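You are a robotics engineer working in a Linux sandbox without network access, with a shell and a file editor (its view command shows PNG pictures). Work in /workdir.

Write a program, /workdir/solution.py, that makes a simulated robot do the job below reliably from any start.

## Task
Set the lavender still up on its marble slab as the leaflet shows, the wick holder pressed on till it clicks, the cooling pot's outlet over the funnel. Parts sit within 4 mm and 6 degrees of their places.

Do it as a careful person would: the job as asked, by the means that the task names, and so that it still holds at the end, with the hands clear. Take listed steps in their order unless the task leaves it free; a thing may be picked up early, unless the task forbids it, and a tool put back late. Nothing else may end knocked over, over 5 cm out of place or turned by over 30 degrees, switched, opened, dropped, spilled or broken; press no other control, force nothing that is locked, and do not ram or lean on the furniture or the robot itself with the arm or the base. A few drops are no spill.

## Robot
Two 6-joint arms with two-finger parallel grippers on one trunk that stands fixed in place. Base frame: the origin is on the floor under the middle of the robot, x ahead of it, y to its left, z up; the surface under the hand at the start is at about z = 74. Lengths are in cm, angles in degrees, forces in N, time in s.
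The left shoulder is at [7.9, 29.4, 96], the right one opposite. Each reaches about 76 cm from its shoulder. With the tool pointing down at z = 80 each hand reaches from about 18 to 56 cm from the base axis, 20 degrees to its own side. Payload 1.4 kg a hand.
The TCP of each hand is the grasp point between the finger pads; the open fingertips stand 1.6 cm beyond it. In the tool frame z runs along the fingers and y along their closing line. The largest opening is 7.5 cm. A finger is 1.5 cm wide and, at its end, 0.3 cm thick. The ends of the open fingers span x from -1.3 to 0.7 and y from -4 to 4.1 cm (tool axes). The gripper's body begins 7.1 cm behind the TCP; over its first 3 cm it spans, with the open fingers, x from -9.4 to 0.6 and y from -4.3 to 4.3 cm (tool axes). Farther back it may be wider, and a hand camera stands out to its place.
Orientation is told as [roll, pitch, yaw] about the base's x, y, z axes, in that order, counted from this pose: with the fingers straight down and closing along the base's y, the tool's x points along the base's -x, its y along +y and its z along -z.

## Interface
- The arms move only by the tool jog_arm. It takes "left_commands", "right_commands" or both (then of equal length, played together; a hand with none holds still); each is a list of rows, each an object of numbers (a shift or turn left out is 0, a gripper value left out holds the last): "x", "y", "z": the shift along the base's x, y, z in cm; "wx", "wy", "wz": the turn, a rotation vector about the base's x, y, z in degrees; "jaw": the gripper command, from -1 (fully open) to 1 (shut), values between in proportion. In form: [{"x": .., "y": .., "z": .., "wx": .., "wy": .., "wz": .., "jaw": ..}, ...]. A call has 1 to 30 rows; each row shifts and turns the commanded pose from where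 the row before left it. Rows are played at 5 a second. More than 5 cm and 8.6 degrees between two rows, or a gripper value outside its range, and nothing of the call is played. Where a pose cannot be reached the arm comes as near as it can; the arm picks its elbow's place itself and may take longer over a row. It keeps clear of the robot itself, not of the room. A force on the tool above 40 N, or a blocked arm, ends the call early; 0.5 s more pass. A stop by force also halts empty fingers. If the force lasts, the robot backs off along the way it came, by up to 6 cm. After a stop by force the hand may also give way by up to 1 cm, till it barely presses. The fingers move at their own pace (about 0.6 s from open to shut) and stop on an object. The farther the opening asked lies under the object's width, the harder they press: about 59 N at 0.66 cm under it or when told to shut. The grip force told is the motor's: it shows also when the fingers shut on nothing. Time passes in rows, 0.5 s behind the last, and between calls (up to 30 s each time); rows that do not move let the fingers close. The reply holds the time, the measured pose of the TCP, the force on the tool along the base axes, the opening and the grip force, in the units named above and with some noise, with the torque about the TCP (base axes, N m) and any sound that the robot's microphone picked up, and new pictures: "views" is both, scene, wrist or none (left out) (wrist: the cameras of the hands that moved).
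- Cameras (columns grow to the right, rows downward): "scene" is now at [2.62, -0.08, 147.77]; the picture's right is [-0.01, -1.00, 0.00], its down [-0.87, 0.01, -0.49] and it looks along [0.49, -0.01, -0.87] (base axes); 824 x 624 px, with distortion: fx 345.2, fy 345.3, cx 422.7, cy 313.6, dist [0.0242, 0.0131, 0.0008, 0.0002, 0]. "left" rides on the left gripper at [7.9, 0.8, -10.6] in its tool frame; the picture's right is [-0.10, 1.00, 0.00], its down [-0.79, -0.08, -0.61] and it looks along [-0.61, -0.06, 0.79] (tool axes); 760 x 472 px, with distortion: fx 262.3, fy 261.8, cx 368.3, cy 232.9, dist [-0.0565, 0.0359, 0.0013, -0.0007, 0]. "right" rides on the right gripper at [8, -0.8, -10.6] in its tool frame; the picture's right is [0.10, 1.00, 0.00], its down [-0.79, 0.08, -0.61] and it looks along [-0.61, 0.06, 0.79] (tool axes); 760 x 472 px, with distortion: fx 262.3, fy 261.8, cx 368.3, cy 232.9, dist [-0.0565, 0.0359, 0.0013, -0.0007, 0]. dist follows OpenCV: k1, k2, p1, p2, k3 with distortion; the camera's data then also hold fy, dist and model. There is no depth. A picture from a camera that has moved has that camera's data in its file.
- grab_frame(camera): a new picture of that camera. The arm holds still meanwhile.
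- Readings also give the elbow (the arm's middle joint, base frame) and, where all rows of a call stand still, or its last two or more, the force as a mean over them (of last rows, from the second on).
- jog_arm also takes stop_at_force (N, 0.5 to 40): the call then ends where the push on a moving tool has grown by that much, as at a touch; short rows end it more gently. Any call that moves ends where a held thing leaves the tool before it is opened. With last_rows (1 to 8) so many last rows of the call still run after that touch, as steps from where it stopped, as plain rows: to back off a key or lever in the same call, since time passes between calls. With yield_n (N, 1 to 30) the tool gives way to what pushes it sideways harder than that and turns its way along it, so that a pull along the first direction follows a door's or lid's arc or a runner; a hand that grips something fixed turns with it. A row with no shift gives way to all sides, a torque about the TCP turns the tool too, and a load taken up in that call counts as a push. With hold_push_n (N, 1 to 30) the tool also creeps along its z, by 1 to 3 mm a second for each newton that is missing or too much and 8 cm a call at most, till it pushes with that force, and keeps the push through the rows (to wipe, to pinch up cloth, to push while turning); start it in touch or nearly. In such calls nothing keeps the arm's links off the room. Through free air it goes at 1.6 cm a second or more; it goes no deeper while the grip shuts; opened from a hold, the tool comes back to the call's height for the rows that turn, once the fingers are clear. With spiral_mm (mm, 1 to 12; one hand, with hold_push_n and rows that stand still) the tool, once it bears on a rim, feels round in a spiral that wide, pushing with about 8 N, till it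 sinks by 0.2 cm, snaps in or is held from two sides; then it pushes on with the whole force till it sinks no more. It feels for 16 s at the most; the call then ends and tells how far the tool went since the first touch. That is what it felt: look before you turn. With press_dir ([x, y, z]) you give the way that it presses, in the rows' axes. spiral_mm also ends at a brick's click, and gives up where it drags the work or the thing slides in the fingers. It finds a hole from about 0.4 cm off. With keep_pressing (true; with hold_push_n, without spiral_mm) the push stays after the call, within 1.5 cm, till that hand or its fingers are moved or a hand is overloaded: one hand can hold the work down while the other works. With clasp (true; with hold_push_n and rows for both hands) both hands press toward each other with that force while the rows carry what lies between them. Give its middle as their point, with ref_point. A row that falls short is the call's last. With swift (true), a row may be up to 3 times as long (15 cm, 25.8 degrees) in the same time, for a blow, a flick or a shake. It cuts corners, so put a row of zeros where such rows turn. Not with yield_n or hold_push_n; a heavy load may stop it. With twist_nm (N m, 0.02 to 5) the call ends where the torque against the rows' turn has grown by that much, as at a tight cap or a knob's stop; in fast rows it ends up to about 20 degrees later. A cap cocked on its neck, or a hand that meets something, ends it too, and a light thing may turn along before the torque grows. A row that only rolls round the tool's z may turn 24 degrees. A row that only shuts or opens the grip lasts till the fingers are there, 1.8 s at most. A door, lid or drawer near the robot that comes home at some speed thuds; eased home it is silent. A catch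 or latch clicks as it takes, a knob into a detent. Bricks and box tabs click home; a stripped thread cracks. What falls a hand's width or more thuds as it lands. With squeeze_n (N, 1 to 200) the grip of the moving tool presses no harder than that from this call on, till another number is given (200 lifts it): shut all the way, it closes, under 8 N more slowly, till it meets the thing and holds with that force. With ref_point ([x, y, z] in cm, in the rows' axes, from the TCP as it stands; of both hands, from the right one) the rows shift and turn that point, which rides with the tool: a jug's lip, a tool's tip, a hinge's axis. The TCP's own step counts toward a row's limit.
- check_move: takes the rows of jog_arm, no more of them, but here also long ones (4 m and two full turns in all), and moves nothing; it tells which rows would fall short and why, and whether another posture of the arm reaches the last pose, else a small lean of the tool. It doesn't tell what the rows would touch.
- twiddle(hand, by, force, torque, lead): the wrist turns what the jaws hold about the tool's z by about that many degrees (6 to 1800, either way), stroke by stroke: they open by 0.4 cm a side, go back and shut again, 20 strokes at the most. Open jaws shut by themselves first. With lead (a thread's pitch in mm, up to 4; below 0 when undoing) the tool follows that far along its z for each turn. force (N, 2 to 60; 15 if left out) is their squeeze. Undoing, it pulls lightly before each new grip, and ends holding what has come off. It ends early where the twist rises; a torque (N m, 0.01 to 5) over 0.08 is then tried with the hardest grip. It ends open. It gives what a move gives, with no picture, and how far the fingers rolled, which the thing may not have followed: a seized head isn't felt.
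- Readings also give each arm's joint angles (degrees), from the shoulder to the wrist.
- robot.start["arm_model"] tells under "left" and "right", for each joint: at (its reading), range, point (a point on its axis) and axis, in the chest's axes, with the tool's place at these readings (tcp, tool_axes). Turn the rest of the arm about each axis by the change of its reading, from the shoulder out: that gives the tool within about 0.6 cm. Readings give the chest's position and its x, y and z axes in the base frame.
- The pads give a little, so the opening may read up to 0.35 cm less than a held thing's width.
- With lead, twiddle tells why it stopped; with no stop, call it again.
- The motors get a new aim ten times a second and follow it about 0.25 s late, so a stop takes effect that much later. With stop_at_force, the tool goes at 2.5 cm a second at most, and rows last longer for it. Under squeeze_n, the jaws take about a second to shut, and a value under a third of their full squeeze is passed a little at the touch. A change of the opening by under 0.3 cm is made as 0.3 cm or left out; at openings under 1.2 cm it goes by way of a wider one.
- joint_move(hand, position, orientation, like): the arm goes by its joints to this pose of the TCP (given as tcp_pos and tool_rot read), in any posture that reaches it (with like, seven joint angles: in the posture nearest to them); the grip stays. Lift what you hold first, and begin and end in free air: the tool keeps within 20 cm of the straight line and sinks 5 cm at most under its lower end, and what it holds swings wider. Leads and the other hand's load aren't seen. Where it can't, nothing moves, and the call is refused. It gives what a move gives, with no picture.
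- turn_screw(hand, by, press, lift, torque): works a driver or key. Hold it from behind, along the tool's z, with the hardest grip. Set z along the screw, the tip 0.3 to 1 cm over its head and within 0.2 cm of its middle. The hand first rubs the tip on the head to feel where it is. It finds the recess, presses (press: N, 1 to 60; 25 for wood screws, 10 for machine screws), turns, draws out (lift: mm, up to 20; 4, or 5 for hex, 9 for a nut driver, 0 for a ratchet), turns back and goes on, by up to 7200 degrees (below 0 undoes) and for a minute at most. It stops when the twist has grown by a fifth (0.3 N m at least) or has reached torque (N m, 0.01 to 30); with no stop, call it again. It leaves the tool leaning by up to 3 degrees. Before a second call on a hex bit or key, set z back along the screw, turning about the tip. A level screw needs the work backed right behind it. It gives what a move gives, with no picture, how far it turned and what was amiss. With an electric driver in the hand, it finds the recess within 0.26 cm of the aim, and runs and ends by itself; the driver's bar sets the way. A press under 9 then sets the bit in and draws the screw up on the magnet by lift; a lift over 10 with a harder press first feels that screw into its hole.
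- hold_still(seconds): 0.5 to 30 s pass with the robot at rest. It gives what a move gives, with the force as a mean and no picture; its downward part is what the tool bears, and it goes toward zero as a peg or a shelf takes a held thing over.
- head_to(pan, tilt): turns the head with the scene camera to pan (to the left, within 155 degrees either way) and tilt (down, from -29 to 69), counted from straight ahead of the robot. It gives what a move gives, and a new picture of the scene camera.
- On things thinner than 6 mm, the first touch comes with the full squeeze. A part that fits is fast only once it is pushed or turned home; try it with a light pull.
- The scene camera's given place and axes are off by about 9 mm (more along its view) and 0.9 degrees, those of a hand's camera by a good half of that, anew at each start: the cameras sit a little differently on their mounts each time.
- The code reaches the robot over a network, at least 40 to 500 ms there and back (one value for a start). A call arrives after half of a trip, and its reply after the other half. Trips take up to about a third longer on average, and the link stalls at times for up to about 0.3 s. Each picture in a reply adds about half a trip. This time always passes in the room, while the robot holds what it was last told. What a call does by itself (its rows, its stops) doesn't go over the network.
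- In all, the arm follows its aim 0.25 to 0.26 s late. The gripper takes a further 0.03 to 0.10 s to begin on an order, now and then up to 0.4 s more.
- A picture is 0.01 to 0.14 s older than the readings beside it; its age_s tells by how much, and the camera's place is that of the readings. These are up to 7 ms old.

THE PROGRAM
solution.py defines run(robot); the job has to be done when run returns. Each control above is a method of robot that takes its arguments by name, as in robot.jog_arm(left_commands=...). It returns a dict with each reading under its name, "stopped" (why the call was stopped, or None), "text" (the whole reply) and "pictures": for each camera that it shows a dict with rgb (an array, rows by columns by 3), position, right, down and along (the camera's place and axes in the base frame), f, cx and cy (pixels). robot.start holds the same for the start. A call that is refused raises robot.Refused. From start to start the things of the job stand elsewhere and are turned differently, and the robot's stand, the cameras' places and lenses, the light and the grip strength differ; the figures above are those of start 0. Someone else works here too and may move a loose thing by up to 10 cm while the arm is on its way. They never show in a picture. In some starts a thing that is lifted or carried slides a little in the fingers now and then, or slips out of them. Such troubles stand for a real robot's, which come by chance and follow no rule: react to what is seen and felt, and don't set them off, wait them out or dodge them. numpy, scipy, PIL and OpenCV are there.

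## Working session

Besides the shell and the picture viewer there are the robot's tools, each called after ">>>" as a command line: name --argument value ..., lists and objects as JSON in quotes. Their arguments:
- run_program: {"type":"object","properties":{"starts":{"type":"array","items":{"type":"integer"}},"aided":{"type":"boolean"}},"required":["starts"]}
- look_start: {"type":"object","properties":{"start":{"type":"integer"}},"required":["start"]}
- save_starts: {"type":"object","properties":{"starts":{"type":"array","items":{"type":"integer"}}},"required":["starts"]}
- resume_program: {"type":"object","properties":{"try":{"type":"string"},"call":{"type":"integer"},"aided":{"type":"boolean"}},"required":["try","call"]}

Start 0 reads:
time: 0.0
left_tcp_pos: [34.46, 19.11, 95.64]
left_tool_rot: [-1.1, -0.4, -0.5]
left_ft_force: [0.7, 1.3, -0.9]
left_wrist_torque: [-0.02, -0.05, 0.01]
left_gripper_width: 7.5
left_grasp_force: 0.1
left_joint angles: [17.9, 15.8, 0.0, 91.9, 71.7, 89.1, 17.5]
left_elbow: [14.7, 27.19, 121.4]
right_tcp_pos: [26.25, -45.83, 101.5]
right_tool_rot: [0.2, 0.8, -0.8]
right_ft_force: [0.0, 0.0, 0.6]
right_wrist_torque: [0.02, -0.01, 0.02]
right_gripper_width: 7.5
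right_grasp_force: 0.1
right_joint angles: [-32.6, 5.7, 0.0, 90.7, 84.3, 90.2, -31.8]
right_elbow: [9.9, -32.51, 122.29]
chest position: [0.01, 0.01, 96.0]
chest axes: [[1.0, -0.0004, 0.0], [0.0004, 1.0, 0.0], [0.0, 0.0, 1.0]]
head pan, tilt: [-0.6, 60.6]
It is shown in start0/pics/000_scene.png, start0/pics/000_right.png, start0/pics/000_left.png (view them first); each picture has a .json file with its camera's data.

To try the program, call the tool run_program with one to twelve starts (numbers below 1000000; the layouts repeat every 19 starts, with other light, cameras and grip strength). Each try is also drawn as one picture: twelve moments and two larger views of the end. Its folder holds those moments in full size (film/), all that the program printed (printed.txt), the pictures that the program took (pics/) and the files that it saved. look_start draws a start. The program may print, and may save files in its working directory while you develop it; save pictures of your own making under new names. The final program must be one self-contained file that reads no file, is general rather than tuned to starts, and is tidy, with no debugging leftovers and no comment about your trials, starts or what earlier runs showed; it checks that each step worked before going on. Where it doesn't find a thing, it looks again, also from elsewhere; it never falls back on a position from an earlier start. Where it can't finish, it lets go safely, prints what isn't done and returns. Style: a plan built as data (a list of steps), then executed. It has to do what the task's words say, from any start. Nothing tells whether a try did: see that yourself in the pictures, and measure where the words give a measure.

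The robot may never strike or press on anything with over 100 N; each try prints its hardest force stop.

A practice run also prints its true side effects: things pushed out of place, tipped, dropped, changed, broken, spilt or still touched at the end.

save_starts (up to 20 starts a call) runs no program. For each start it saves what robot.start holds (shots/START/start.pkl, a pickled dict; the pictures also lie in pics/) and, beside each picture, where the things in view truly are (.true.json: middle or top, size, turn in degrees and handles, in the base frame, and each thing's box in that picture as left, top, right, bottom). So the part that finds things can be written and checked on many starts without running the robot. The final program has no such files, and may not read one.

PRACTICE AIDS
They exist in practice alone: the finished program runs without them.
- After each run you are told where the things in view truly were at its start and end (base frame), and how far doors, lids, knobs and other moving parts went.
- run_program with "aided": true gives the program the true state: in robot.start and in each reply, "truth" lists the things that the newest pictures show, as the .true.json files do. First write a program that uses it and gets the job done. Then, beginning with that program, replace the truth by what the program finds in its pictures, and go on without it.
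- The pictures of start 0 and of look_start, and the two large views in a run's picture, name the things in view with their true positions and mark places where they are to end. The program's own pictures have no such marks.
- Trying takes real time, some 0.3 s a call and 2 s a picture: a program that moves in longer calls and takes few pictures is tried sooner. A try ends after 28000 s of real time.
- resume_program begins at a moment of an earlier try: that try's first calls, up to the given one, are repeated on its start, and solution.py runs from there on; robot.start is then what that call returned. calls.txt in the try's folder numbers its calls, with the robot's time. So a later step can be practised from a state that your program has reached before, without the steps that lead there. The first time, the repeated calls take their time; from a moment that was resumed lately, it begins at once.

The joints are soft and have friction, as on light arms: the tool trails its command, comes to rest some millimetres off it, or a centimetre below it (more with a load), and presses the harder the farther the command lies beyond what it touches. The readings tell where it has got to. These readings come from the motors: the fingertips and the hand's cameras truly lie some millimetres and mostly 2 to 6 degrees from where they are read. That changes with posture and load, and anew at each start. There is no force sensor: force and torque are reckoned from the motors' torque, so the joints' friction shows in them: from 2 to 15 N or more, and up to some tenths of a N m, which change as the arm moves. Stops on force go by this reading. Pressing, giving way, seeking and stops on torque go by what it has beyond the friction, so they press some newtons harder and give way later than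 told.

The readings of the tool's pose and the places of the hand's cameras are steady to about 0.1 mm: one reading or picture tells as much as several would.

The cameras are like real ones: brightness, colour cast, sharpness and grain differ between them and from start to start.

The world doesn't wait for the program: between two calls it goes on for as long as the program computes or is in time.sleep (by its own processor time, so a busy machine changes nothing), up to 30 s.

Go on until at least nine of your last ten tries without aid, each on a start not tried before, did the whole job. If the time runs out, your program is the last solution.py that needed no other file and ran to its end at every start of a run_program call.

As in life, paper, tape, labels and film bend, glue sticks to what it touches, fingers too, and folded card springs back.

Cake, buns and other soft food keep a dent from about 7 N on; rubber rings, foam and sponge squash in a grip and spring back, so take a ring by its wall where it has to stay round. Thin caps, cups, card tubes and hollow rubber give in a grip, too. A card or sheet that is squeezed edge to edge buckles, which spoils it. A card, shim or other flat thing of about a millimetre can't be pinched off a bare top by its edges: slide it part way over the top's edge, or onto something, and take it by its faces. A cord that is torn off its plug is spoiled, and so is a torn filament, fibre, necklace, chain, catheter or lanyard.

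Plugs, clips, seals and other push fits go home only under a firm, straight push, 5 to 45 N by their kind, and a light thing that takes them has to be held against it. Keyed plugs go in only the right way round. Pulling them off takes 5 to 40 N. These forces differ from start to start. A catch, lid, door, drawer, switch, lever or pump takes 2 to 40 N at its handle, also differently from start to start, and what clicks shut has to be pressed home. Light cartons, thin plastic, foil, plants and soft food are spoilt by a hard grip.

```bash
cd /workdir; ls -laR . | head -50; cat start0/pics/*.json | head -150; nproc; free -g; python3 -c "import cv2, scipy, numpy; print(cv2.__version__, scipy.__version__, numpy.__version__)"
```

```text
.:
total 16
drwxr-xr-x  4 agent agent 4096 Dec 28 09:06 .
drwxr-xr-x 22 root  root  4096 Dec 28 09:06 ..
drwxr-xr-x  2 agent agent 4096 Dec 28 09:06 pics
drwxr-xr-x  3 agent agent 4096 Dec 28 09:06 start0

./pics:
total 8
drwxr-xr-x 2 agent agent 4096 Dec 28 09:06 .
drwxr-xr-x 4 agent agent 4096 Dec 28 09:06 ..

./start0:
total 12
drwxr-xr-x 3 agent agent 4096 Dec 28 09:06 .
drwxr-xr-x 4 agent agent 4096 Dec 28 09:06 ..
drwxr-xr-x 2 agent agent 4096 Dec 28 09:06 pics

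./start0/pics:
total 1540
drwxr-xr-x 2 agent agent   4096 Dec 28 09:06 .
drwxr-xr-x 3 agent agent   4096 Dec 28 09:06 ..
-rw-r--r-- 1 agent agent    274 Jan  1  1970 000_left.json
-rw-r--r-- 1 agent agent 509938 Jan  1  1970 000_left.png
-rw-r--r-- 1 agent agent    276 Jan  1  1970 000_right.json
-rw-r--r-- 1 agent agent 402459 Jan  1  1970 000_right.png
-rw-r--r-- 1 agent agent    273 Jan  1  1970 000_scene.json
-rw-r--r-- 1 agent agent 636421 Jan  1  1970 000_scene.png
{"position": [26.5, 20.16, 106.16], "right": [0.108, 0.994, -0.0189], "down": [0.7822, -0.0732, 0.6186], "along": [0.6136, -0.0817, -0.7855], "f": 262.3, "cx": 368.3, "cy": 232.9, "fy": 261.8, "dist": [-0.0565, 0.0359, 0.0013, -0.0007, 0], "model": "radial", "age_s": 0.105}{"position": [18.32, -46.41, 112.19], "right": [-0.0825, 0.9966, 0.0042], "down": [0.7962, 0.0633, 0.6017], "along": [0.5993, 0.0529, -0.7987], "f": 262.3, "cx": 368.3, "cy": 232.9, "fy": 261.8, "dist": [-0.0565, 0.0359, 0.0013, -0.0007, 0], "model": "radial", "age_s": 0.081}{"position": [2.62, -0.08, 147.77], "right": [-0.0113, -0.9999, 0.0], "down": [-0.8715, 0.0098, -0.4903], "along": [0.4902, -0.0055, -0.8716], "f": 345.2, "cx": 422.7, "cy": 313.6, "fy": 345.3, "dist": [0.0242, 0.0131, 0.0008, 0.0002, 0], "model": "radial", "age_s": 0.103}2
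               total        used        free      shared  buff/cache   available
Mem:               3           0           3           0           0           3
Swap:              0           0           0
4.12.0 1.16.1 2.3.5
```

View /workdir/start0/pics/000_scene.png

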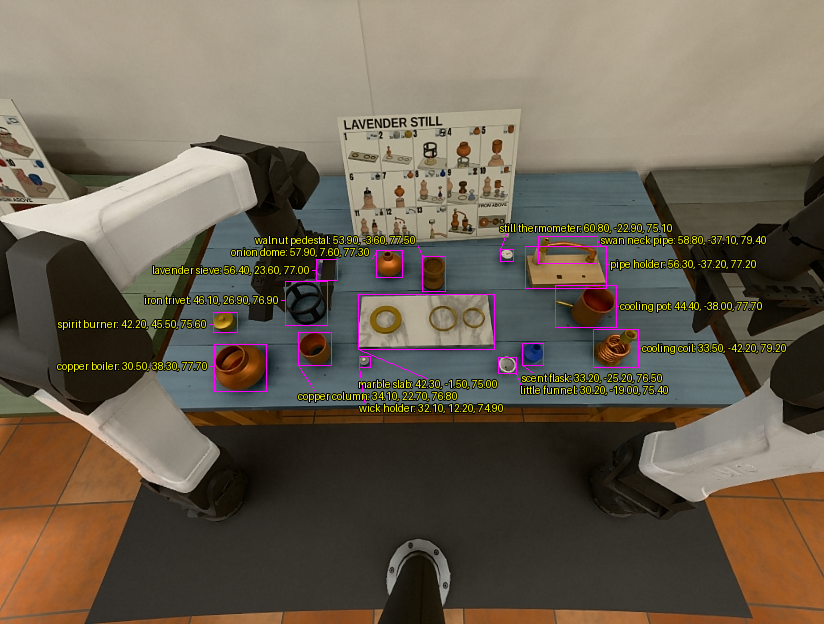

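View /workdir/start0/pics/000_left.png

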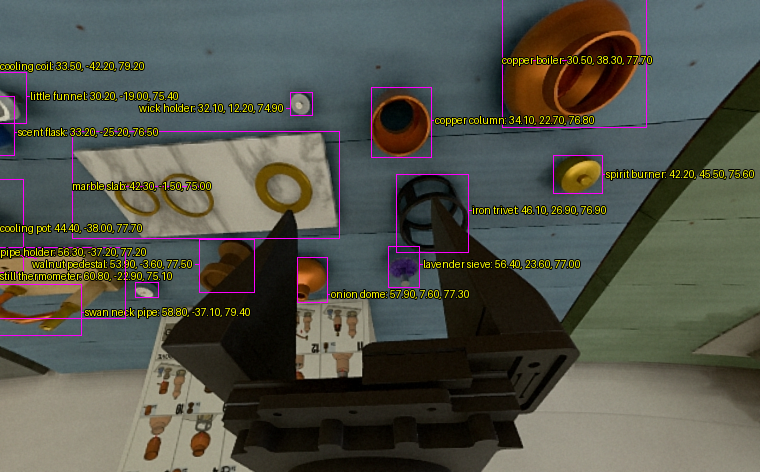

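View /workdir/start0/pics/000_right.png

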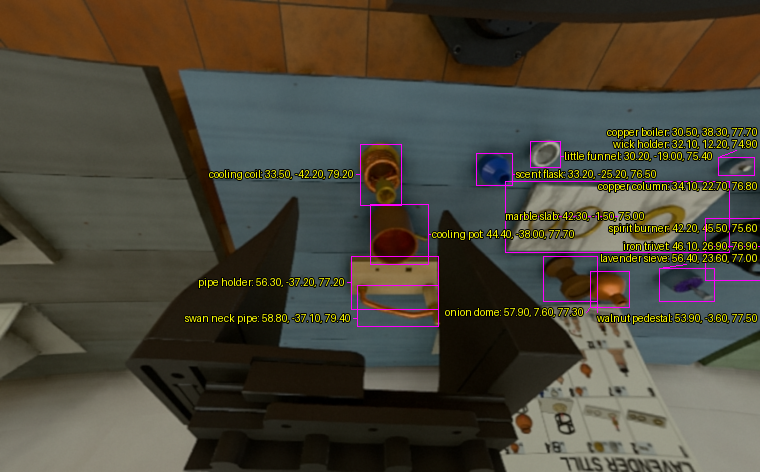

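>>> save_starts --starts '[0,1,2,3,4,5,6,7,8,9,10,11,12,13,14,15,16,17,18]'

```text
shots/0: start.pkl, pics/000_scene.true.json, pics/000_right.true.json, pics/000_left.true.json
shots/1: start.pkl, pics/000_scene.true.json, pics/000_right.true.json, pics/000_left.true.json
shots/2: start.pkl, pics/000_scene.true.json, pics/000_right.true.json, pics/000_left.true.json
shots/3: start.pkl, pics/000_scene.true.json, pics/000_right.true.json, pics/000_left.true.json
shots/4: start.pkl, pics/000_scene.true.json, pics/000_right.true.json, pics/000_left.true.json
shots/5: start.pkl, pics/000_scene.true.json, pics/000_right.true.json, pics/000_left.true.json
shots/6: start.pkl, pics/000_scene.true.json, pics/000_right.true.json, pics/000_left.true.json
shots/7: start.pkl, pics/000_scene.true.json, pics/000_right.true.json, pics/000_left.true.json
shots/8: start.pkl, pics/000_scene.true.json, pics/000_right.true.json, pics/000_left.true.json
shots/9: start.pkl, pics/000_scene.true.json, pics/000_right.true.json, pics/000_left.true.json
shots/10: start.pkl, pics/000_scene.true.json, pics/000_right.true.json, pics/000_left.true.json
shots/11: start.pkl, pics/000_scene.true.json, pics/000_right.true.json, pics/000_left.true.json
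shots/12: start.pkl, pics/000_scene.true.json, pics/000_right.true.json, pics/000_left.true.json
shots/13: start.pkl, pics/000_scene.true.json, pics/000_right.true.json, pics/000_left.true.json
shots/14: start.pkl, pics/000_scene.true.json, pics/000_right.true.json, pics/000_left.true.json
shots/15: start.pkl, pics/000_scene.true.json, pics/000_right.true.json, pics/000_left.true.json
shots/16: start.pkl, pics/000_scene.true.json, pics/000_right.true.json, pics/000_left.true.json
shots/17: start.pkl, pics/000_scene.true.json, pics/000_right.true.json, pics/000_left.true.json
shots/18: start.pkl, pics/000_scene.true.json, pics/000_right.true.json, pics/000_left.true.json
```

>>> look_start --start 1

```text
time: 0.0
left_tcp_pos: [27.37, 44.5, 95.41]
left_tool_rot: [-0.2, 1.6, 0.8]
left_ft_force: [0.3, 0.2, 0.4]
left_wrist_torque: [-0.01, 0.0, -0.01]
left_gripper_width: 7.49
left_grasp_force: 0.0
left_joint angles: [-29.2, 6.9, 0.0, 103.5, 71.1, 90.6, -28.3]
left_elbow: [10.5, 32.52, 122.21]
right_tcp_pos: [35.52, -17.02, 95.73]
right_tool_rot: [1.3, -0.4, 0.6]
right_ft_force: [0.3, -0.7, -0.2]
right_wrist_torque: [0.01, -0.02, -0.02]
right_gripper_width: 7.49
right_grasp_force: 0.1
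right_joint angles: [20.6, 19.5, 0.0, 86.8, 72.9, 88.9, 20.0]
right_elbow: [16.08, -26.2, 120.89]
chest position: [0.01, -0.01, 96.01]
chest axes: [[1.0, -0.0004, 0.0], [0.0004, 1.0, 0.0], [0.0, 0.0, 1.0]]
head pan, tilt: [-2.2, 56.6]
pictures: runs/002_start1/pics/000_scene.png, runs/002_start1/pics/000_right.png, runs/002_start1/pics/000_left.png
```

View /workdir/runs/002_start1/pics/000_scene.png

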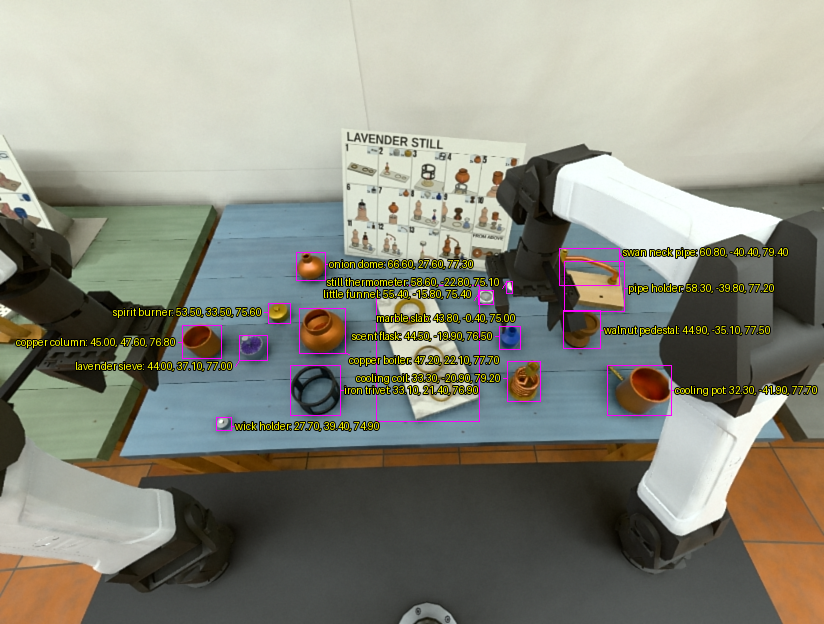

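```bash
cd /workdir; ls -R shots/0; cat shots/0/pics/000_scene.true.json; python3 -c "
import pickle
d=pickle.load(open('shots/0/start.pkl','rb'))
for k,v in d.items():
    if k=='pictures':
        for c,p in v.items(): print(c,{a:(b.shape if a=='rgb' else b) for a,b in p.items()})
    else: print(k,repr(v))
"; pip list 2>/dev/null; which gcc g++ cc
```

```text
shots/0:
pics
start.pkl

shots/0/pics:
000_left.json
000_left.png
000_left.true.json
000_right.json
000_right.png
000_right.true.json
000_scene.json
000_scene.png
000_scene.true.json
{"time_s": 0.0, "things": [{"name": "marble slab", "centre": [42.3, -1.5, 75.0], "size": [31.0, 13.6, 2.0], "yaw": -89.0, "tilt": 0, "foot_top_z": [74.0, 76.0], "box": [358, 294, 494, 349]}, {"name": "spirit burner", "centre": [42.2, 45.5, 75.6], "size": [4.4, 4.4, 3.2], "yaw": 84.0, "tilt": 0, "foot_top_z": [74.0, 77.2], "box": [213, 312, 237, 332]}, {"name": "iron trivet", "centre": [46.1, 26.9, 76.9], "size": [8.5, 8.5, 5.8], "yaw": 87.0, "tilt": 0, "foot_top_z": [74.0, 79.8], "box": [285, 281, 327, 325]}, {"name": "copper boiler", "centre": [30.5, 38.3, 77.7], "size": [10.0, 10.0, 7.4], "yaw": 32.0, "tilt": 0, "foot_top_z": [74.0, 81.4], "box": [214, 344, 266, 391]}, {"name": "copper column", "centre": [34.1, 22.7, 76.8], "size": [5.8, 5.8, 5.7], "yaw": 107.0, "tilt": 0, "foot_top_z": [74.0, 79.7], "box": [298, 332, 331, 365]}, {"name": "lavender sieve", "centre": [56.4, 23.6, 77.0], "size": [4.8, 4.8, 6.0], "yaw": 87.0, "tilt": 0, "foot_top_z": [74.0, 80.0], "box": [316, 259, 337, 280]}, {"name": "onion dome", "centre": [57.9, 7.6, 77.3], "size": [6.9, 6.7, 6.6], "yaw": 147.0, "tilt": 0, "foot_top_z": [74.0, 80.6], "box": [376, 250, 402, 277]}, {"name": "scent flask", "centre": [33.2, -25.2, 76.5], "size": [4.2, 4.2, 5.0], "yaw":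 -1.0, "tilt": 0, "foot_top_z": [74.0, 79.0], "box": [522, 343, 543, 365]}, {"name": "little funnel", "centre": [30.2, -19.0, 75.4], "size": [3.6, 3.4, 2.9], "yaw": 141.0, "tilt": 0, "foot_top_z": [74.0, 76.9], "box": [498, 357, 516, 373]}, {"name": "walnut pedestal", "centre": [53.9, -3.6, 77.5], "size": [5.6, 5.6, 7.0], "yaw": 4.0, "tilt": 0, "foot_top_z": [74.0, 81.0], "box": [422, 256, 445, 291]}, {"name": "cooling pot", "centre": [44.4, -38.0, 77.7], "size": [11.0, 7.1, 7.5], "yaw": 66.0, "tilt": 0, "foot_top_z": [74.0, 81.5], "box": [555, 285, 616, 327]}, {"name": "cooling coil", "centre": [33.5, -42.2, 79.2], "size": [6.0, 6.0, 10.5], "yaw": -99.0, "tilt": 0, "foot_top_z": [74.0, 84.5], "box": [593, 329, 638, 367]}, {"name": "swan neck pipe", "centre": [58.8, -37.1, 79.4], "size": [15.6, 2.1, 9.5], "yaw": -89.0, "tilt": 0, "foot_top_z": [74.6, 84.1], "box": [538, 236, 597, 263]}, {"name": "still thermometer", "centre": [60.8, -22.9, 75.1], "size": [3.0, 3.0, 2.3], "yaw": 95.0, "tilt": 0, "foot_top_z": [74.0, 76.3], "box": [500, 249, 513, 261]}, {"name": "wick holder", "centre": [32.1, 12.2, 74.9], "size": [2.1, 2.1, 1.9], "yaw": -21.0, "tilt": 0, "foot_top_z": [74.0, 75.9], "box": [359, 356, 370, 367]}, {"name": "pipe holder", "centre": [56.3, -37.2, 77.2], "size": [18.0, 9.0, 6.5], "yaw": -89.0, "tilt": 0, "foot_top_z": [74.0, 80.5], "box": [525, 246, 606, 288]}]}stopped None
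text 'time: 0.0\nleft_tcp_pos: [34.46, 19.11, 95.64]\nleft_tool_rot: [-1.1, -0.4, -0.5]\nleft_ft_force: [0.7, 1.3, -0.9]\nleft_wrist_torque: [-0.02, -0.05, 0.01]\nleft_gripper_width: 7.5\nleft_grasp_force: 0.1\nleft_joint angles: [17.9, 15.8, 0.0, 91.9, 71.7, 89.1, 17.5]\nleft_elbow: [14.7, 27.19, 121.4]\nright_tcp_pos: [26.25, -45.83, 101.5]\nright_tool_rot: [0.2, 0.8, -0.8]\nright_ft_force: [0.0, 0.0, 0.6]\nright_wrist_torque: [0.02, -0.01, 0.02]\nright_gripper_width: 7.5\nright_grasp_force: 0.1\nright_joint angles: [-32.6, 5.7, 0.0, 90.7, 84.3, 90.2, -31.8]\nright_elbow: [9.9, -32.51, 122.29]\nchest position: [0.01, 0.01, 96.0]\nchest axes: [[1.0, -0.0004, 0.0], [0.0004, 1.0, 0.0], [0.0, 0.0, 1.0]]\nhead pan, tilt: [-0.6, 60.6]'
time 0.0
left_tcp_pos [34.46, 19.11, 95.64]
left_tool_rot [-1.1, -0.4, -0.5]
left_ft_force [0.7, 1.3, -0.9]
left_wrist_torque [-0.02, -0.05, 0.01]
left_gripper_width 7.5
left_grasp_force 0.1
left_joint angles [17.9, 15.8, 0.0, 91.9, 71.7, 89.1, 17.5]
left_elbow [14.7, 27.19, 121.4]
right_tcp_pos [26.25, -45.83, 101.5]
right_tool_rot [0.2, 0.8, -0.8]
right_ft_force [0.0, 0.0, 0.6]
right_wrist_torque [0.02, -0.01, 0.02]
right_gripper_width 7.5
right_grasp_force 0.1
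right_joint angles [-32.6, 5.7, 0.0, 90.7, 84.3, 90.2, -31.8]
right_elbow [9.9, -32.51, 122.29]
chest position [0.01, 0.01, 96.0]
chest axes [[1.0, -0.0004, 0.0], [0.0004, 1.0, 0.0], [0.0, 0.0, 1.0]]
head pan, tilt [-0.6, 60.6]
scene {'position': array([ 2.6200e+00, -8.0000e-02,  1.4777e+02]), 'right': array([-0.0113, -0.9999,  0.    ]), 'down': array([-0.8715,  0.0098, -0.4903]), 'along': array([ 0.4902, -0.0055, -0.8716]), 'f': 345.2, 'cx': 422.7, 'cy': 313.6, 'fy': 345.3, 'dist': array([0.0242, 0.0131, 0.0008, 0.0002, 0.    ]), 'model': 'radial', 'age_s': 0.103, 'rgb': (624, 824, 3)}
right {'position': array([ 18.32, -46.41, 112.19]), 'right': array([-0.0825,  0.9966,  0.0042]), 'down': array([0.7962, 0.0633, 0.6017]), 'along': array([ 0.5993,  0.0529, -0.7987]), 'f': 262.3, 'cx': 368.3, 'cy': 232.9, 'fy': 261.8, 'dist': array([-0.0565,  0.0359,  0.0013, -0.0007,  0.    ]), 'model': 'radial', 'age_s': 0.081, 'rgb': (472, 760, 3)}
left {'position': array([ 26.5 ,  20.16, 106.16]), 'right': array([ 0.108 ,  0.994 , -0.0189]), 'down': array([ 0.7822, -0.0732,  0.6186]), 'along': array([ 0.6136, -0.0817, -0.7855]), 'f': 262.3, 'cx': 368.3, 'cy': 232.9, 'fy': 261.8, 'dist': array([-0.0565,  0.0359,  0.0013, -0.0007,  0.    ]), 'model': 'radial', 'age_s': 0.105, 'rgb': (472, 760, 3)}
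arm_model {'left': {'at': [17.93, 15.76, 0.0, 91.91, 71.65, 89.07, 17.45], 'range': [[-148.0, 173.0], [-88.0, 118.0], [0.0, 0.0], [2.0, 175.0], [-88.0, 88.0], [2.0, 178.0], [-118.0, 118.0]], 'point': [[6.0, 30.0, -4.09], [7.9, 29.38, 0.0], [7.9, 29.38, 0.0], [14.72, 27.17, 25.41], [38.67, 19.43, 23.69], [42.51, 18.19, 16.33], [38.77, 19.33, 12.76]], 'axis': [[0.0, 0.0, -1.0], [0.3079, 0.9514, 0.0], [0.0, 0.0, 0.0], [0.3079, 0.9514, 0.0], [0.3079, 0.9514, 0.0], [0.9514, -0.3079, 0.0118], [-0.0063, 0.019, 0.9998]], 'slides': [False, False, False, False, False, False, False], 'tcp': [34.46, 19.12, -0.37], 'tool_axes': [[-0.9999, 0.0084, -0.0064], [0.0085, 0.9998, -0.019], [0.0063, -0.019, -0.9998]]}, 'right': {'at': [-32.6, 5.72, 0.0, 90.75, 84.29, 90.22, -31.84], 'range': [[-148.0, 173.0], [-88.0, 118.0], [0.0, 0.0], [2.0, 175.0], [-88.0, 88.0], [2.0, 178.0], [-118.0, 118.0]], 'point': [[6.0, -30.0, -4.09], [7.69, -31.08, 0.0], [7.69, -31.08, 0.0], [9.9, -32.49, 26.27], [30.98, -45.97, 29.47], [34.22, -48.05, 22.02], [30.85, -45.91, 18.54]], 'axis': [[0.0, 0.0, 1.0], [0.5388, 0.8424, 0.0], [0.0, 0.0, 0.0], [0.5388, 0.8424, 0.0], [0.5388, 0.8424, 0.0], [-0.8423, 0.5388, 0.0132], [-0.0133, 0.0039, -0.9999]], 'slides': [False, False, False, False, False, False, False], 'tcp': [26.28, -45.8, 5.5], 'tool_axes': [[-0.9998, 0.0132, 0.0133], [0.0132, 0.9999, 0.0037], [-0.0133, 0.0039, -0.9999]]}}which: no gcc in (/usr/local/sbin:/usr/local/bin:/usr/sbin:/usr/bin:/sbin:/bin)
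which: no g++ in (/usr/local/sbin:/usr/local/bin:/usr/sbin:/usr/bin:/sbin:/bin)
which: no cc in (/usr/local/sbin:/usr/local/bin:/usr/sbin:/usr/bin:/sbin:/bin)
```

View /workdir/pics/sheet0.png

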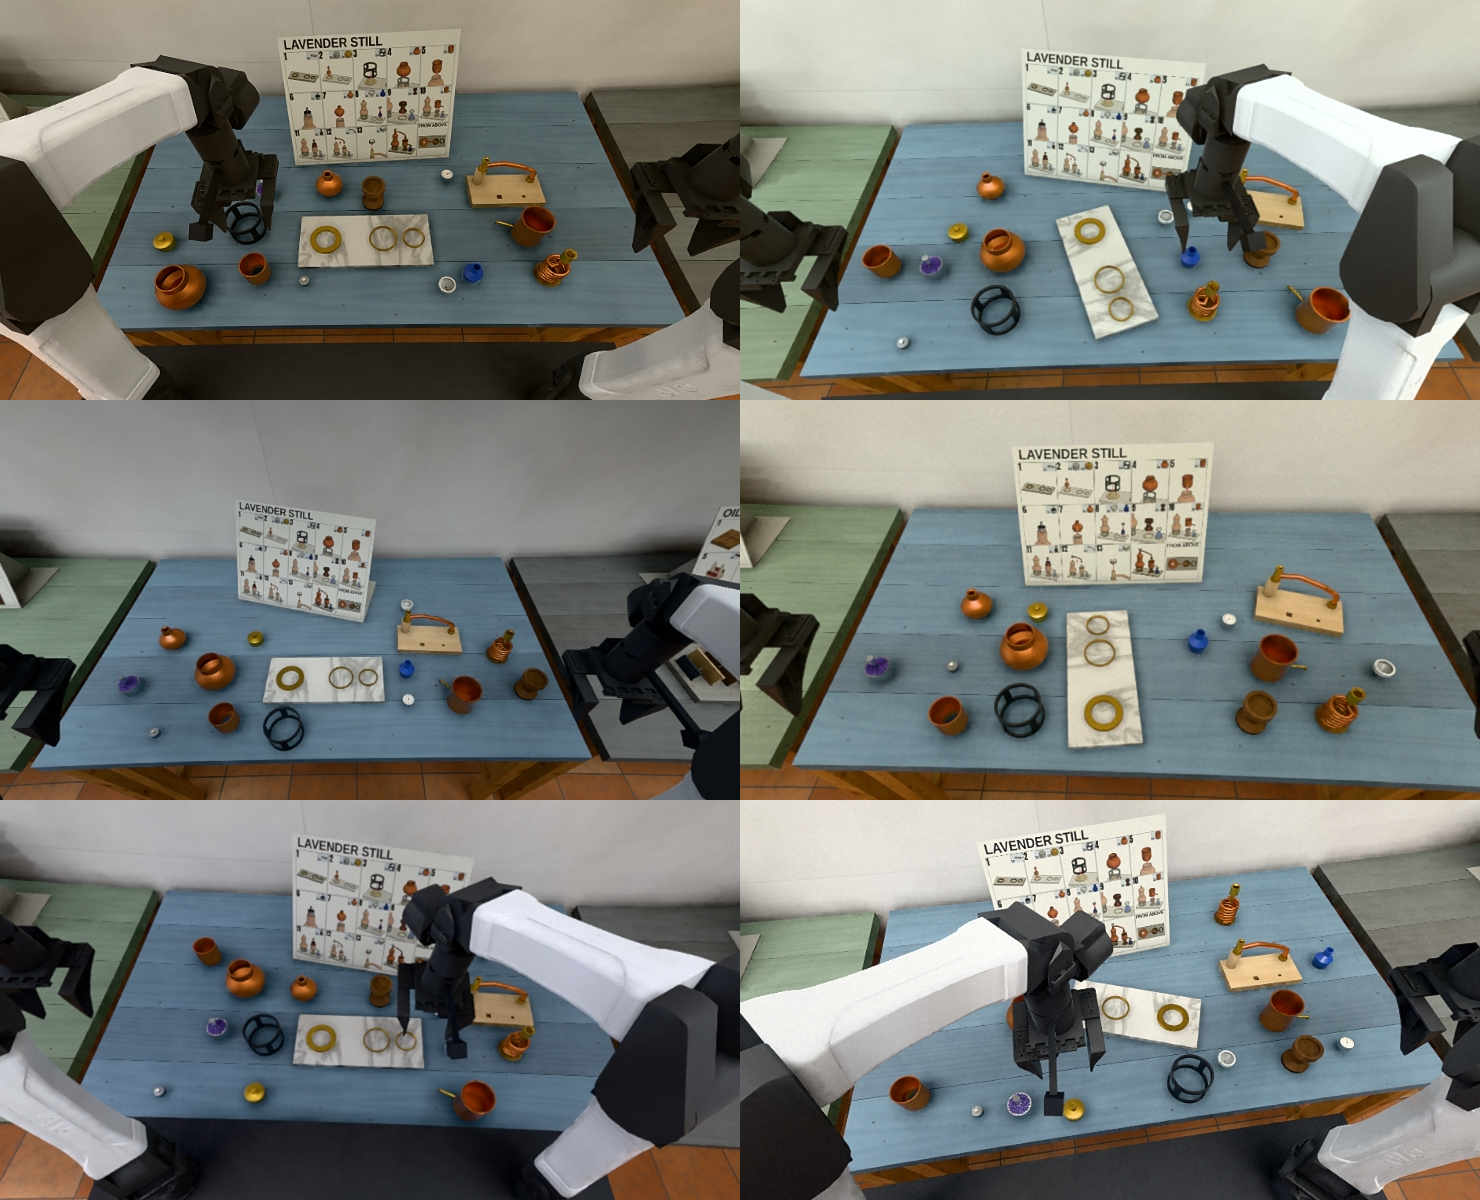

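View /workdir/pics/sheet1.png

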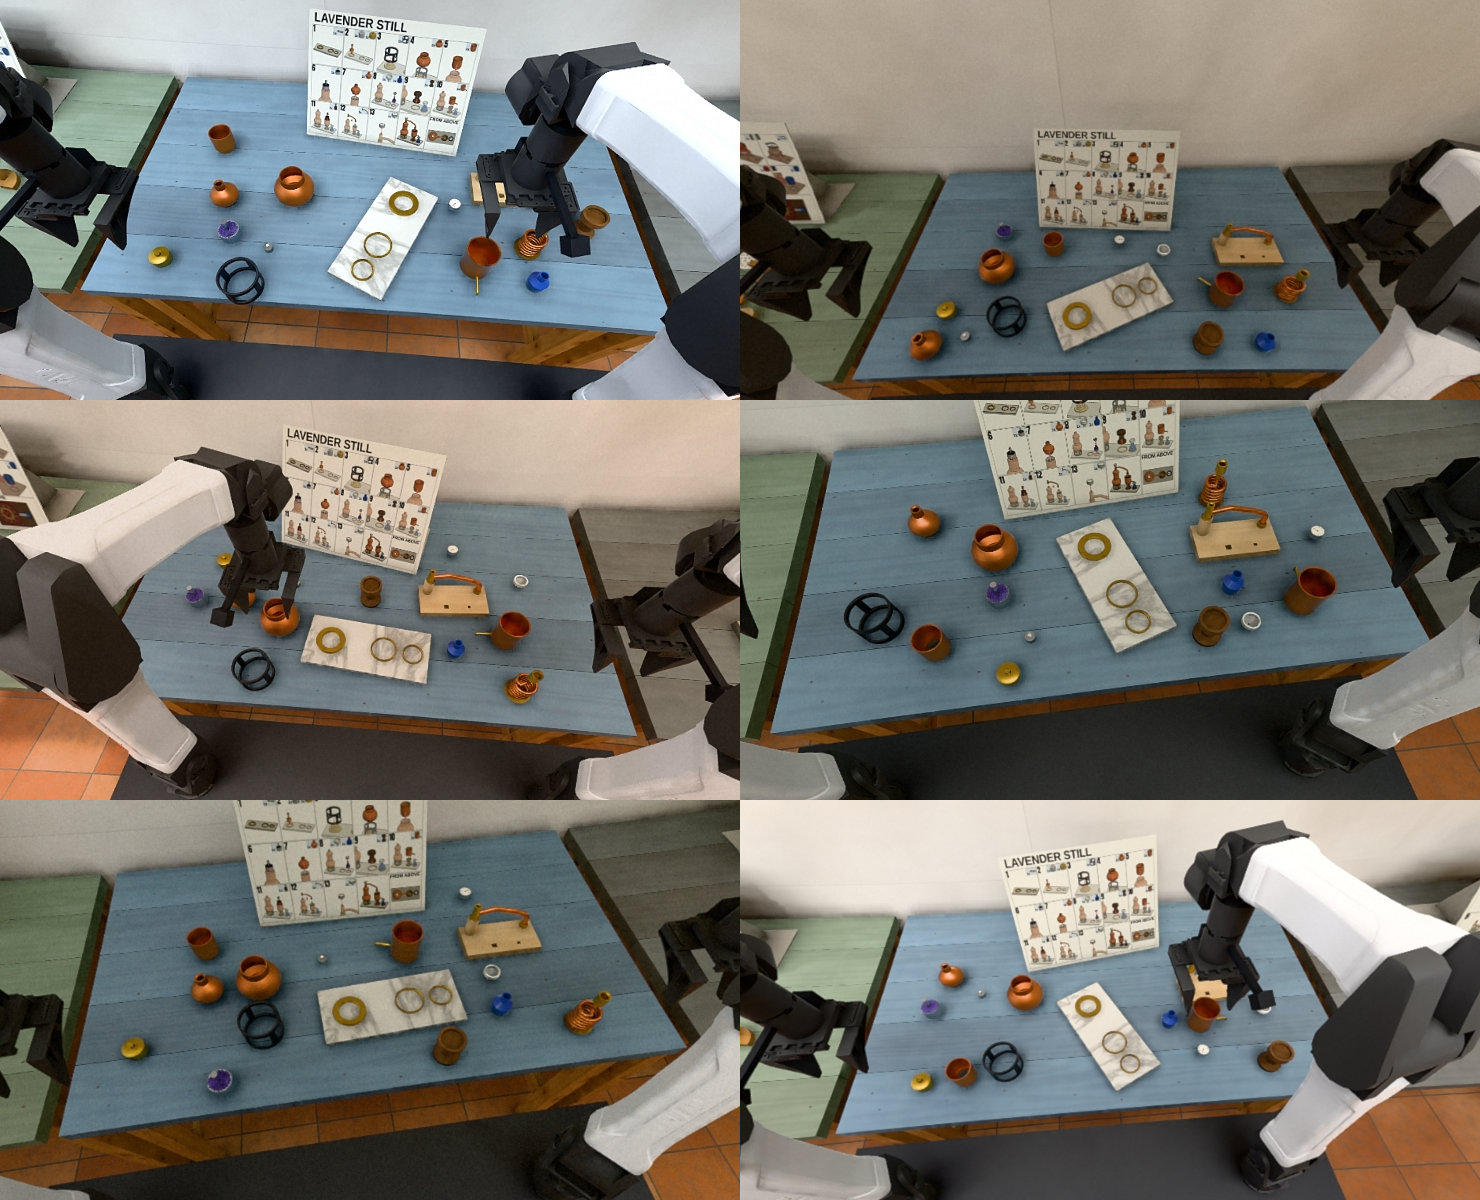

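View /workdir/pics/sheet2.png

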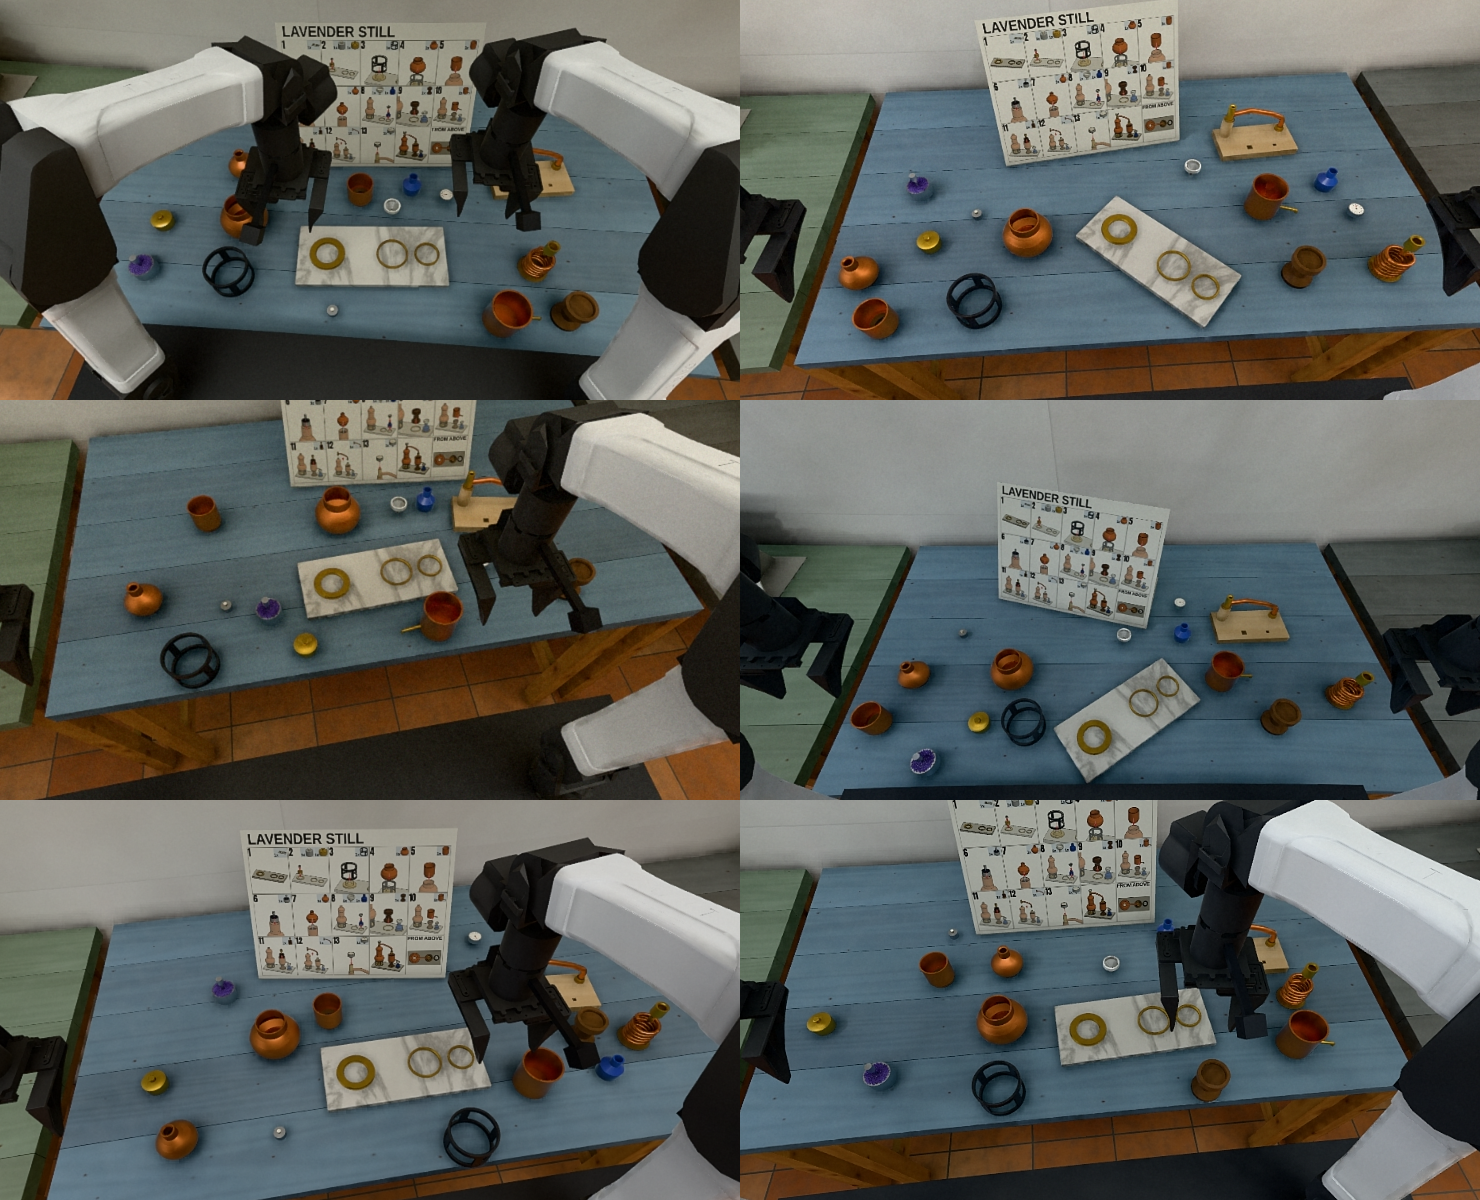

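```bash
mkdir -p /workdir/dev; cd /workdir/dev; cat > kin0.py <<'E'
import numpy as np, pickle
from scipy.spatial.transform import Rotation as Rot
np.set_printoptions(precision=3,suppress=True,linewidth=160)
def zero(m):
    at=np.radians(m['at']); P=np.array(m['point']); A=np.array(m['axis'])
    R=np.eye(3); t=np.zeros(3); out=[]
    ref=np.radians([0,0,0,90,0,90,0])
    for i in range(7):
        if i==2: continue
        p=R@P[i]+t; a=R@A[i]; out.append((p,a))
        Q=Rot.from_rotvec(a/np.linalg.norm(a)*(ref[i]-at[i])).as_matrix()
        R=Q@R; t=Q@(t-p)+p
    return out,R@np.array(m['tcp'])+t,R@np.array(m['tool_axes']).T
for s in (0,1,5):
    d=pickle.load(open(f'../shots/{s}/start.pkl','rb'))
    for h in ('left','right'):
        o,t,R=zero(d['arm_model'][h]); print(s,h,d['chest position'])
        if s==0:
            for p,a in o: print(p,a)
        print(t,R.ravel())
E
python3 kin0.py; python3 -c "
import pickle
for s in range(19):
    d=pickle.load(open(f'../shots/{s}/start.pkl','rb'))
    p=d['pictures']
    print(s,d['head pan, tilt'],d['left_tcp_pos'],d['right_tcp_pos'],p['scene']['position'],p['scene']['f'],p['left']['f'],p['left']['cx'],p['left']['cy'],p['right']['f'],p['left']['dist'][:2])
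"
```

```text
0 left [0.01, 0.01, 96.0]
[ 6.   30.   -4.09] [ 0.  0. -1.]
[ 7.999 29.995  0.   ] [0. 1. 0.]
[ 7.997 29.992 26.402] [0. 1. 0.]
[32.501 30.001 32.403] [0. 1. 0.]
[39.908 30.004 36.351] [ 0. -0.  1.]
[43.432 29.994 32.399] [-1. -0.  0.]
[56.536 29.996 28.006] [-0.  0.  1. -0.  1.  0. -1. -0. -0.]
0 right [0.01, 0.01, 96.0]
[  6.   -30.    -4.09] [0. 0. 1.]
[  8.006 -29.999   0.   ] [0. 1. 0.]
[  7.996 -29.996  26.4  ] [ 0.  1. -0.]
[ 32.497 -29.995  32.4  ] [0. 1. 0.]
[ 39.896 -30.002  36.348] [ 0.  0. -1.]
[ 43.428 -30.002  32.403] [ 1. -0. -0.]
[ 56.528 -30.002  28.006] [ 0.  0.  1. -0.  1. -0. -1. -0. -0.]
1 left [0.01, -0.01, 96.01]
[56.534 30.    28.   ] [ 0. -0.  1. -0.  1.  0. -1. -0.  0.]
1 right [0.01, -0.01, 96.01]
[ 56.537 -30.001  27.997] [-0. -0.  1.  0.  1.  0. -1.  0. -0.]
5 left [-0.01, 0.02, 96.0]
[56.537 29.999 28.001] [ 0. -0.  1.  0.  1.  0. -1.  0.  0.]
5 right [-0.01, 0.02, 96.0]
[ 56.53  -30.003  27.995] [-0.  0.  1. -0.  1. -0. -1. -0. -0.]
0 [-0.6, 60.6] [34.46, 19.11, 95.64] [26.25, -45.83, 101.5] [ 2.6200e+00 -8.0000e-02  1.4777e+02] 345.2 262.3 368.3 232.9 262.3 [-0.0565  0.0359]
1 [-2.2, 56.6] [27.37, 44.5, 95.41] [35.52, -17.02, 95.73] [  3.14  -0.3  148.3 ] 365.2 262.3 368.3 232.9 262.3 [-0.0565  0.0359]
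2 [0.0, 51.0] [23.09, 48.78, 102.29] [28.11, -42.91, 95.11] [  3.81   0.   149.08] 314.7 262.3 368.3 232.9 262.3 [-0.0565  0.0359]
3 [1.3, 53.9] [26.36, 45.59, 99.81] [26.1, -46.91, 100.02] [  3.48   0.18 148.67] 413.4 262.3 368.3 232.9 262.3 [-0.0565  0.0359]
4 [2.0, 63.6] [32.0, 53.06, 95.86] [30.93, -12.28, 95.61] [  2.21   0.24 147.41] 330.2 262.3 368.3 232.9 262.3 [-0.0565  0.0359]
5 [-8.8, 60.5] [27.26, 3.13, 95.85] [21.06, -51.5, 99.41] [  2.55  -1.11 147.79] 365.0 262.3 368.3 232.9 262.3 [-0.0565  0.0359]
6 [4.2, 59.5] [27.57, 44.21, 98.05] [33.07, -21.58, 100.11] [  2.76   0.54 147.92] 357.2 262.3 368.3 232.9 262.3 [-0.0565  0.0359]
7 [-0.8, 51.6] [26.15, 46.32, 101.14] [32.83, -52.12, 95.81] [ 3.74e+00 -1.20e-01  1.49e+02] 302.3 262.3 368.3 232.9 262.3 [-0.0565  0.0359]
8 [4.7, 61.3] [33.58, 20.98, 97.75] [28.3, -42.05, 95.28] [  2.5    0.59 147.69] 325.1 262.3 368.3 232.9 262.3 [-0.0565  0.0359]
9 [-7.0, 65.4] [27.91, 44.33, 101.55] [24.94, -48.0, 100.08] [  1.9   -0.8  147.19] 386.1 262.3 368.3 232.9 262.3 [-0.0565  0.0359]
10 [-8.4, 63.1] [28.32, 42.6, 95.24] [28.38, -56.83, 95.96] [  2.2   -1.01 147.46] 378.4 262.3 368.3 232.9 262.3 [-0.0565  0.0359]
11 [-4.9, 60.1] [28.18, 43.29, 95.41] [32.31, -22.48, 101.2] [  2.67  -0.62 147.84] 306.6 262.3 368.3 232.9 262.3 [-0.0565  0.0359]
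12 [3.7, 61.9] [30.84, 13.69, 95.68] [35.59, -17.25, 95.55] [  2.43   0.46 147.61] 384.8 262.3 368.3 232.9 262.3 [-0.0565  0.0359]
13 [-2.9, 56.9] [28.53, 42.96, 98.97] [23.74, -49.05, 99.01] [  3.1   -0.39 148.25] 418.3 262.3 368.3 232.9 262.3 [-0.0565  0.0359]
14 [-11.2, 62.7] [29.7, 39.44, 95.44] [27.7, -28.34, 95.55] [  2.2   -1.35 147.51] 416.1 262.3 368.3 232.9 262.3 [-0.0565  0.0359]
15 [-0.4, 55.6] [27.57, 44.52, 100.3] [24.78, -47.83, 98.97] [ 3.2600e+00 -6.0000e-02  1.4842e+02] 344.7 262.3 368.3 232.9 262.3 [-0.0565  0.0359]
16 [-8.9, 55.8] [30.18, 38.81, 95.08] [30.65, -25.2, 97.91] [  3.15  -1.22 148.41] 428.3 262.3 368.3 232.9 262.3 [-0.0565  0.0359]
17 [-5.8, 60.8] [28.67, 42.48, 98.11] [29.74, -15.21, 100.69] [  2.56  -0.73 147.74] 409.4 262.3 368.3 232.9 262.3 [-0.0565  0.0359]
18 [-0.5, 57.6] [26.76, 44.65, 95.69] [25.49, -47.41, 100.21] [ 3.0200e+00 -6.0000e-02  1.4816e+02] 361.6 262.3 368.3 232.9 262.3 [-0.0565  0.0359]
```

```bash
cd /workdir/dev; cat > lib0.py <<'E'
import numpy as np, pickle, cv2
from scipy.spatial.transform import Rotation as Rot
np.set_printoptions(precision=2,suppress=True,linewidth=160)
R0=np.diag([-1.,1,-1])
def rpy(v): return Rot.from_euler('xyz',v,degrees=True).as_matrix()@R0
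def tool(az,pitch,roll=0):
    return Rot.from_euler('ZY',[az,-pitch],degrees=True).as_matrix()@R0@Rot.from_euler('z',roll,degrees=True).as_matrix()
def ik(hand,p,R):
    s=1 if hand=='left' else -1
    W=np.asarray(p,float)-16.63*R[:,2]-4.4*R[:,0]-[6,30*s,96]
    az=np.arctan2(W[1],W[0]); Q=Rot.from_euler('z',-az).as_matrix()@R
    z=Q[:,2]; q5=np.arcsin(z[1]); phi=np.arctan2(-z[2],z[0])
    M=Rot.from_euler('YZ',[phi,q5]).as_matrix().T@Q
    q6=np.arctan2(M[1,0],-M[2,0])
    r=np.hypot(W[0],W[1])-2-7.4*np.cos(phi); h=W[2]+7.4*np.sin(phi)
    a,b=26.4,np.hypot(24.5,6); c=(r*r+h*h-a*a-b*b)/(2*a*b)
    if abs(c)>1: return None
    e=np.arccos(c); q2=np.arctan2(r,h)-np.arctan2(b*np.sin(e),a+b*np.cos(e))
    q3=e+np.arctan2(6,24.5); q4=phi-q2-(q3-np.pi/2)
    return np.degrees([-s*az,q2,q3,q4,np.pi/2+s*q5,-s*q6])
class Arm:
    def __init__(s,robot,hand):
        s.r=robot; s.h=hand; s.last=robot.start
    def pose(s): return np.array(s.last[s.h+'_tcp_pos']),rpy(s.last[s.h+'_tool_rot'])
    def go(s,p,R,jaw=None,step=3,dstep=7,views=None,**kw):
        p0,Rc=s.pose(); d=np.array(p)-p0; w=Rot.from_matrix(R@Rc.T).as_rotvec(degrees=True)
        n=int(max(1,np.ceil(np.linalg.norm(d)/step),np.ceil(np.linalg.norm(w)/dstep)))
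        row=dict(zip(['x','y','z','wx','wy','wz'],map(float,np.r_[d,w]/n)))
        if jaw is not None: row['jaw']=jaw
        while n>0:
            s.last=s.r.jog_arm(**{s.h+'_commands':[row]*min(n,30)},**kw); n-=30
        p1,R1=s.pose()
        print(s.h,'go',np.array(p),'err',p1-p,Rot.from_matrix(R1@R.T).as_rotvec(degrees=True),'F',s.last[s.h+'_ft_force'],s.last['stopped'],'q',s.last[s.h+'_joint angles'],ik(s.h,p1,R1))
        return s.last
E
cd ..; cat > solution.py <<'E'
import sys; sys.path.insert(0,'/workdir/dev')
from lib0 import *
def run(robot):
    print([m for m in dir(robot) if not m.startswith('__')])
    print(robot.start.keys())
    L=Arm(robot,'left'); 
    L.go([40,15,104],tool(0,30))
    print(L.last['text']); print(L.last.keys())
    r=robot.grab_frame(camera='left'); print(r['text']); print(r.keys())
    print([t for t in r['truth'] if t['name']=='leaflet'] if isinstance(r['truth'],list) else r['truth'])
    L.go([55,0,102],tool(0,55))
    r=robot.grab_frame(camera='left')
    print([t for t in r['truth'] if t['name']=='leaflet'] if isinstance(r['truth'],list) else r['truth'])
    for z in (101,93):
      for y in (10,-2,-14):
        L.go([62 if z>95 else 59,y,z],tool(0,58))
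        robot.grab_frame(camera='left')
    # does the command carry over?
    for i in range(3):
        r=robot.jog_arm(left_commands=[{'x':0}]); print(r['left_tcp_pos'],r['left_tool_rot'],r['time'])
    for i in range(6):
        r=robot.jog_arm(left_commands=[{'z':0.2}]); print(r['left_tcp_pos'],r['left_tool_rot'],r['left_ft_force'])
    for i in range(6):
        r=robot.jog_arm(left_commands=[{'x':-0.2}]); print(r['left_tcp_pos'],r['left_tool_rot'],r['left_ft_force'])
    for i in range(6):
        r=robot.jog_arm(left_commands=[{'y':0.2}]); print(r['left_tcp_pos'],r['left_tool_rot'],r['left_ft_force'])
    print(robot.check_move(left_commands=[{'x':30}]))
E
```

```text
(no output)
```

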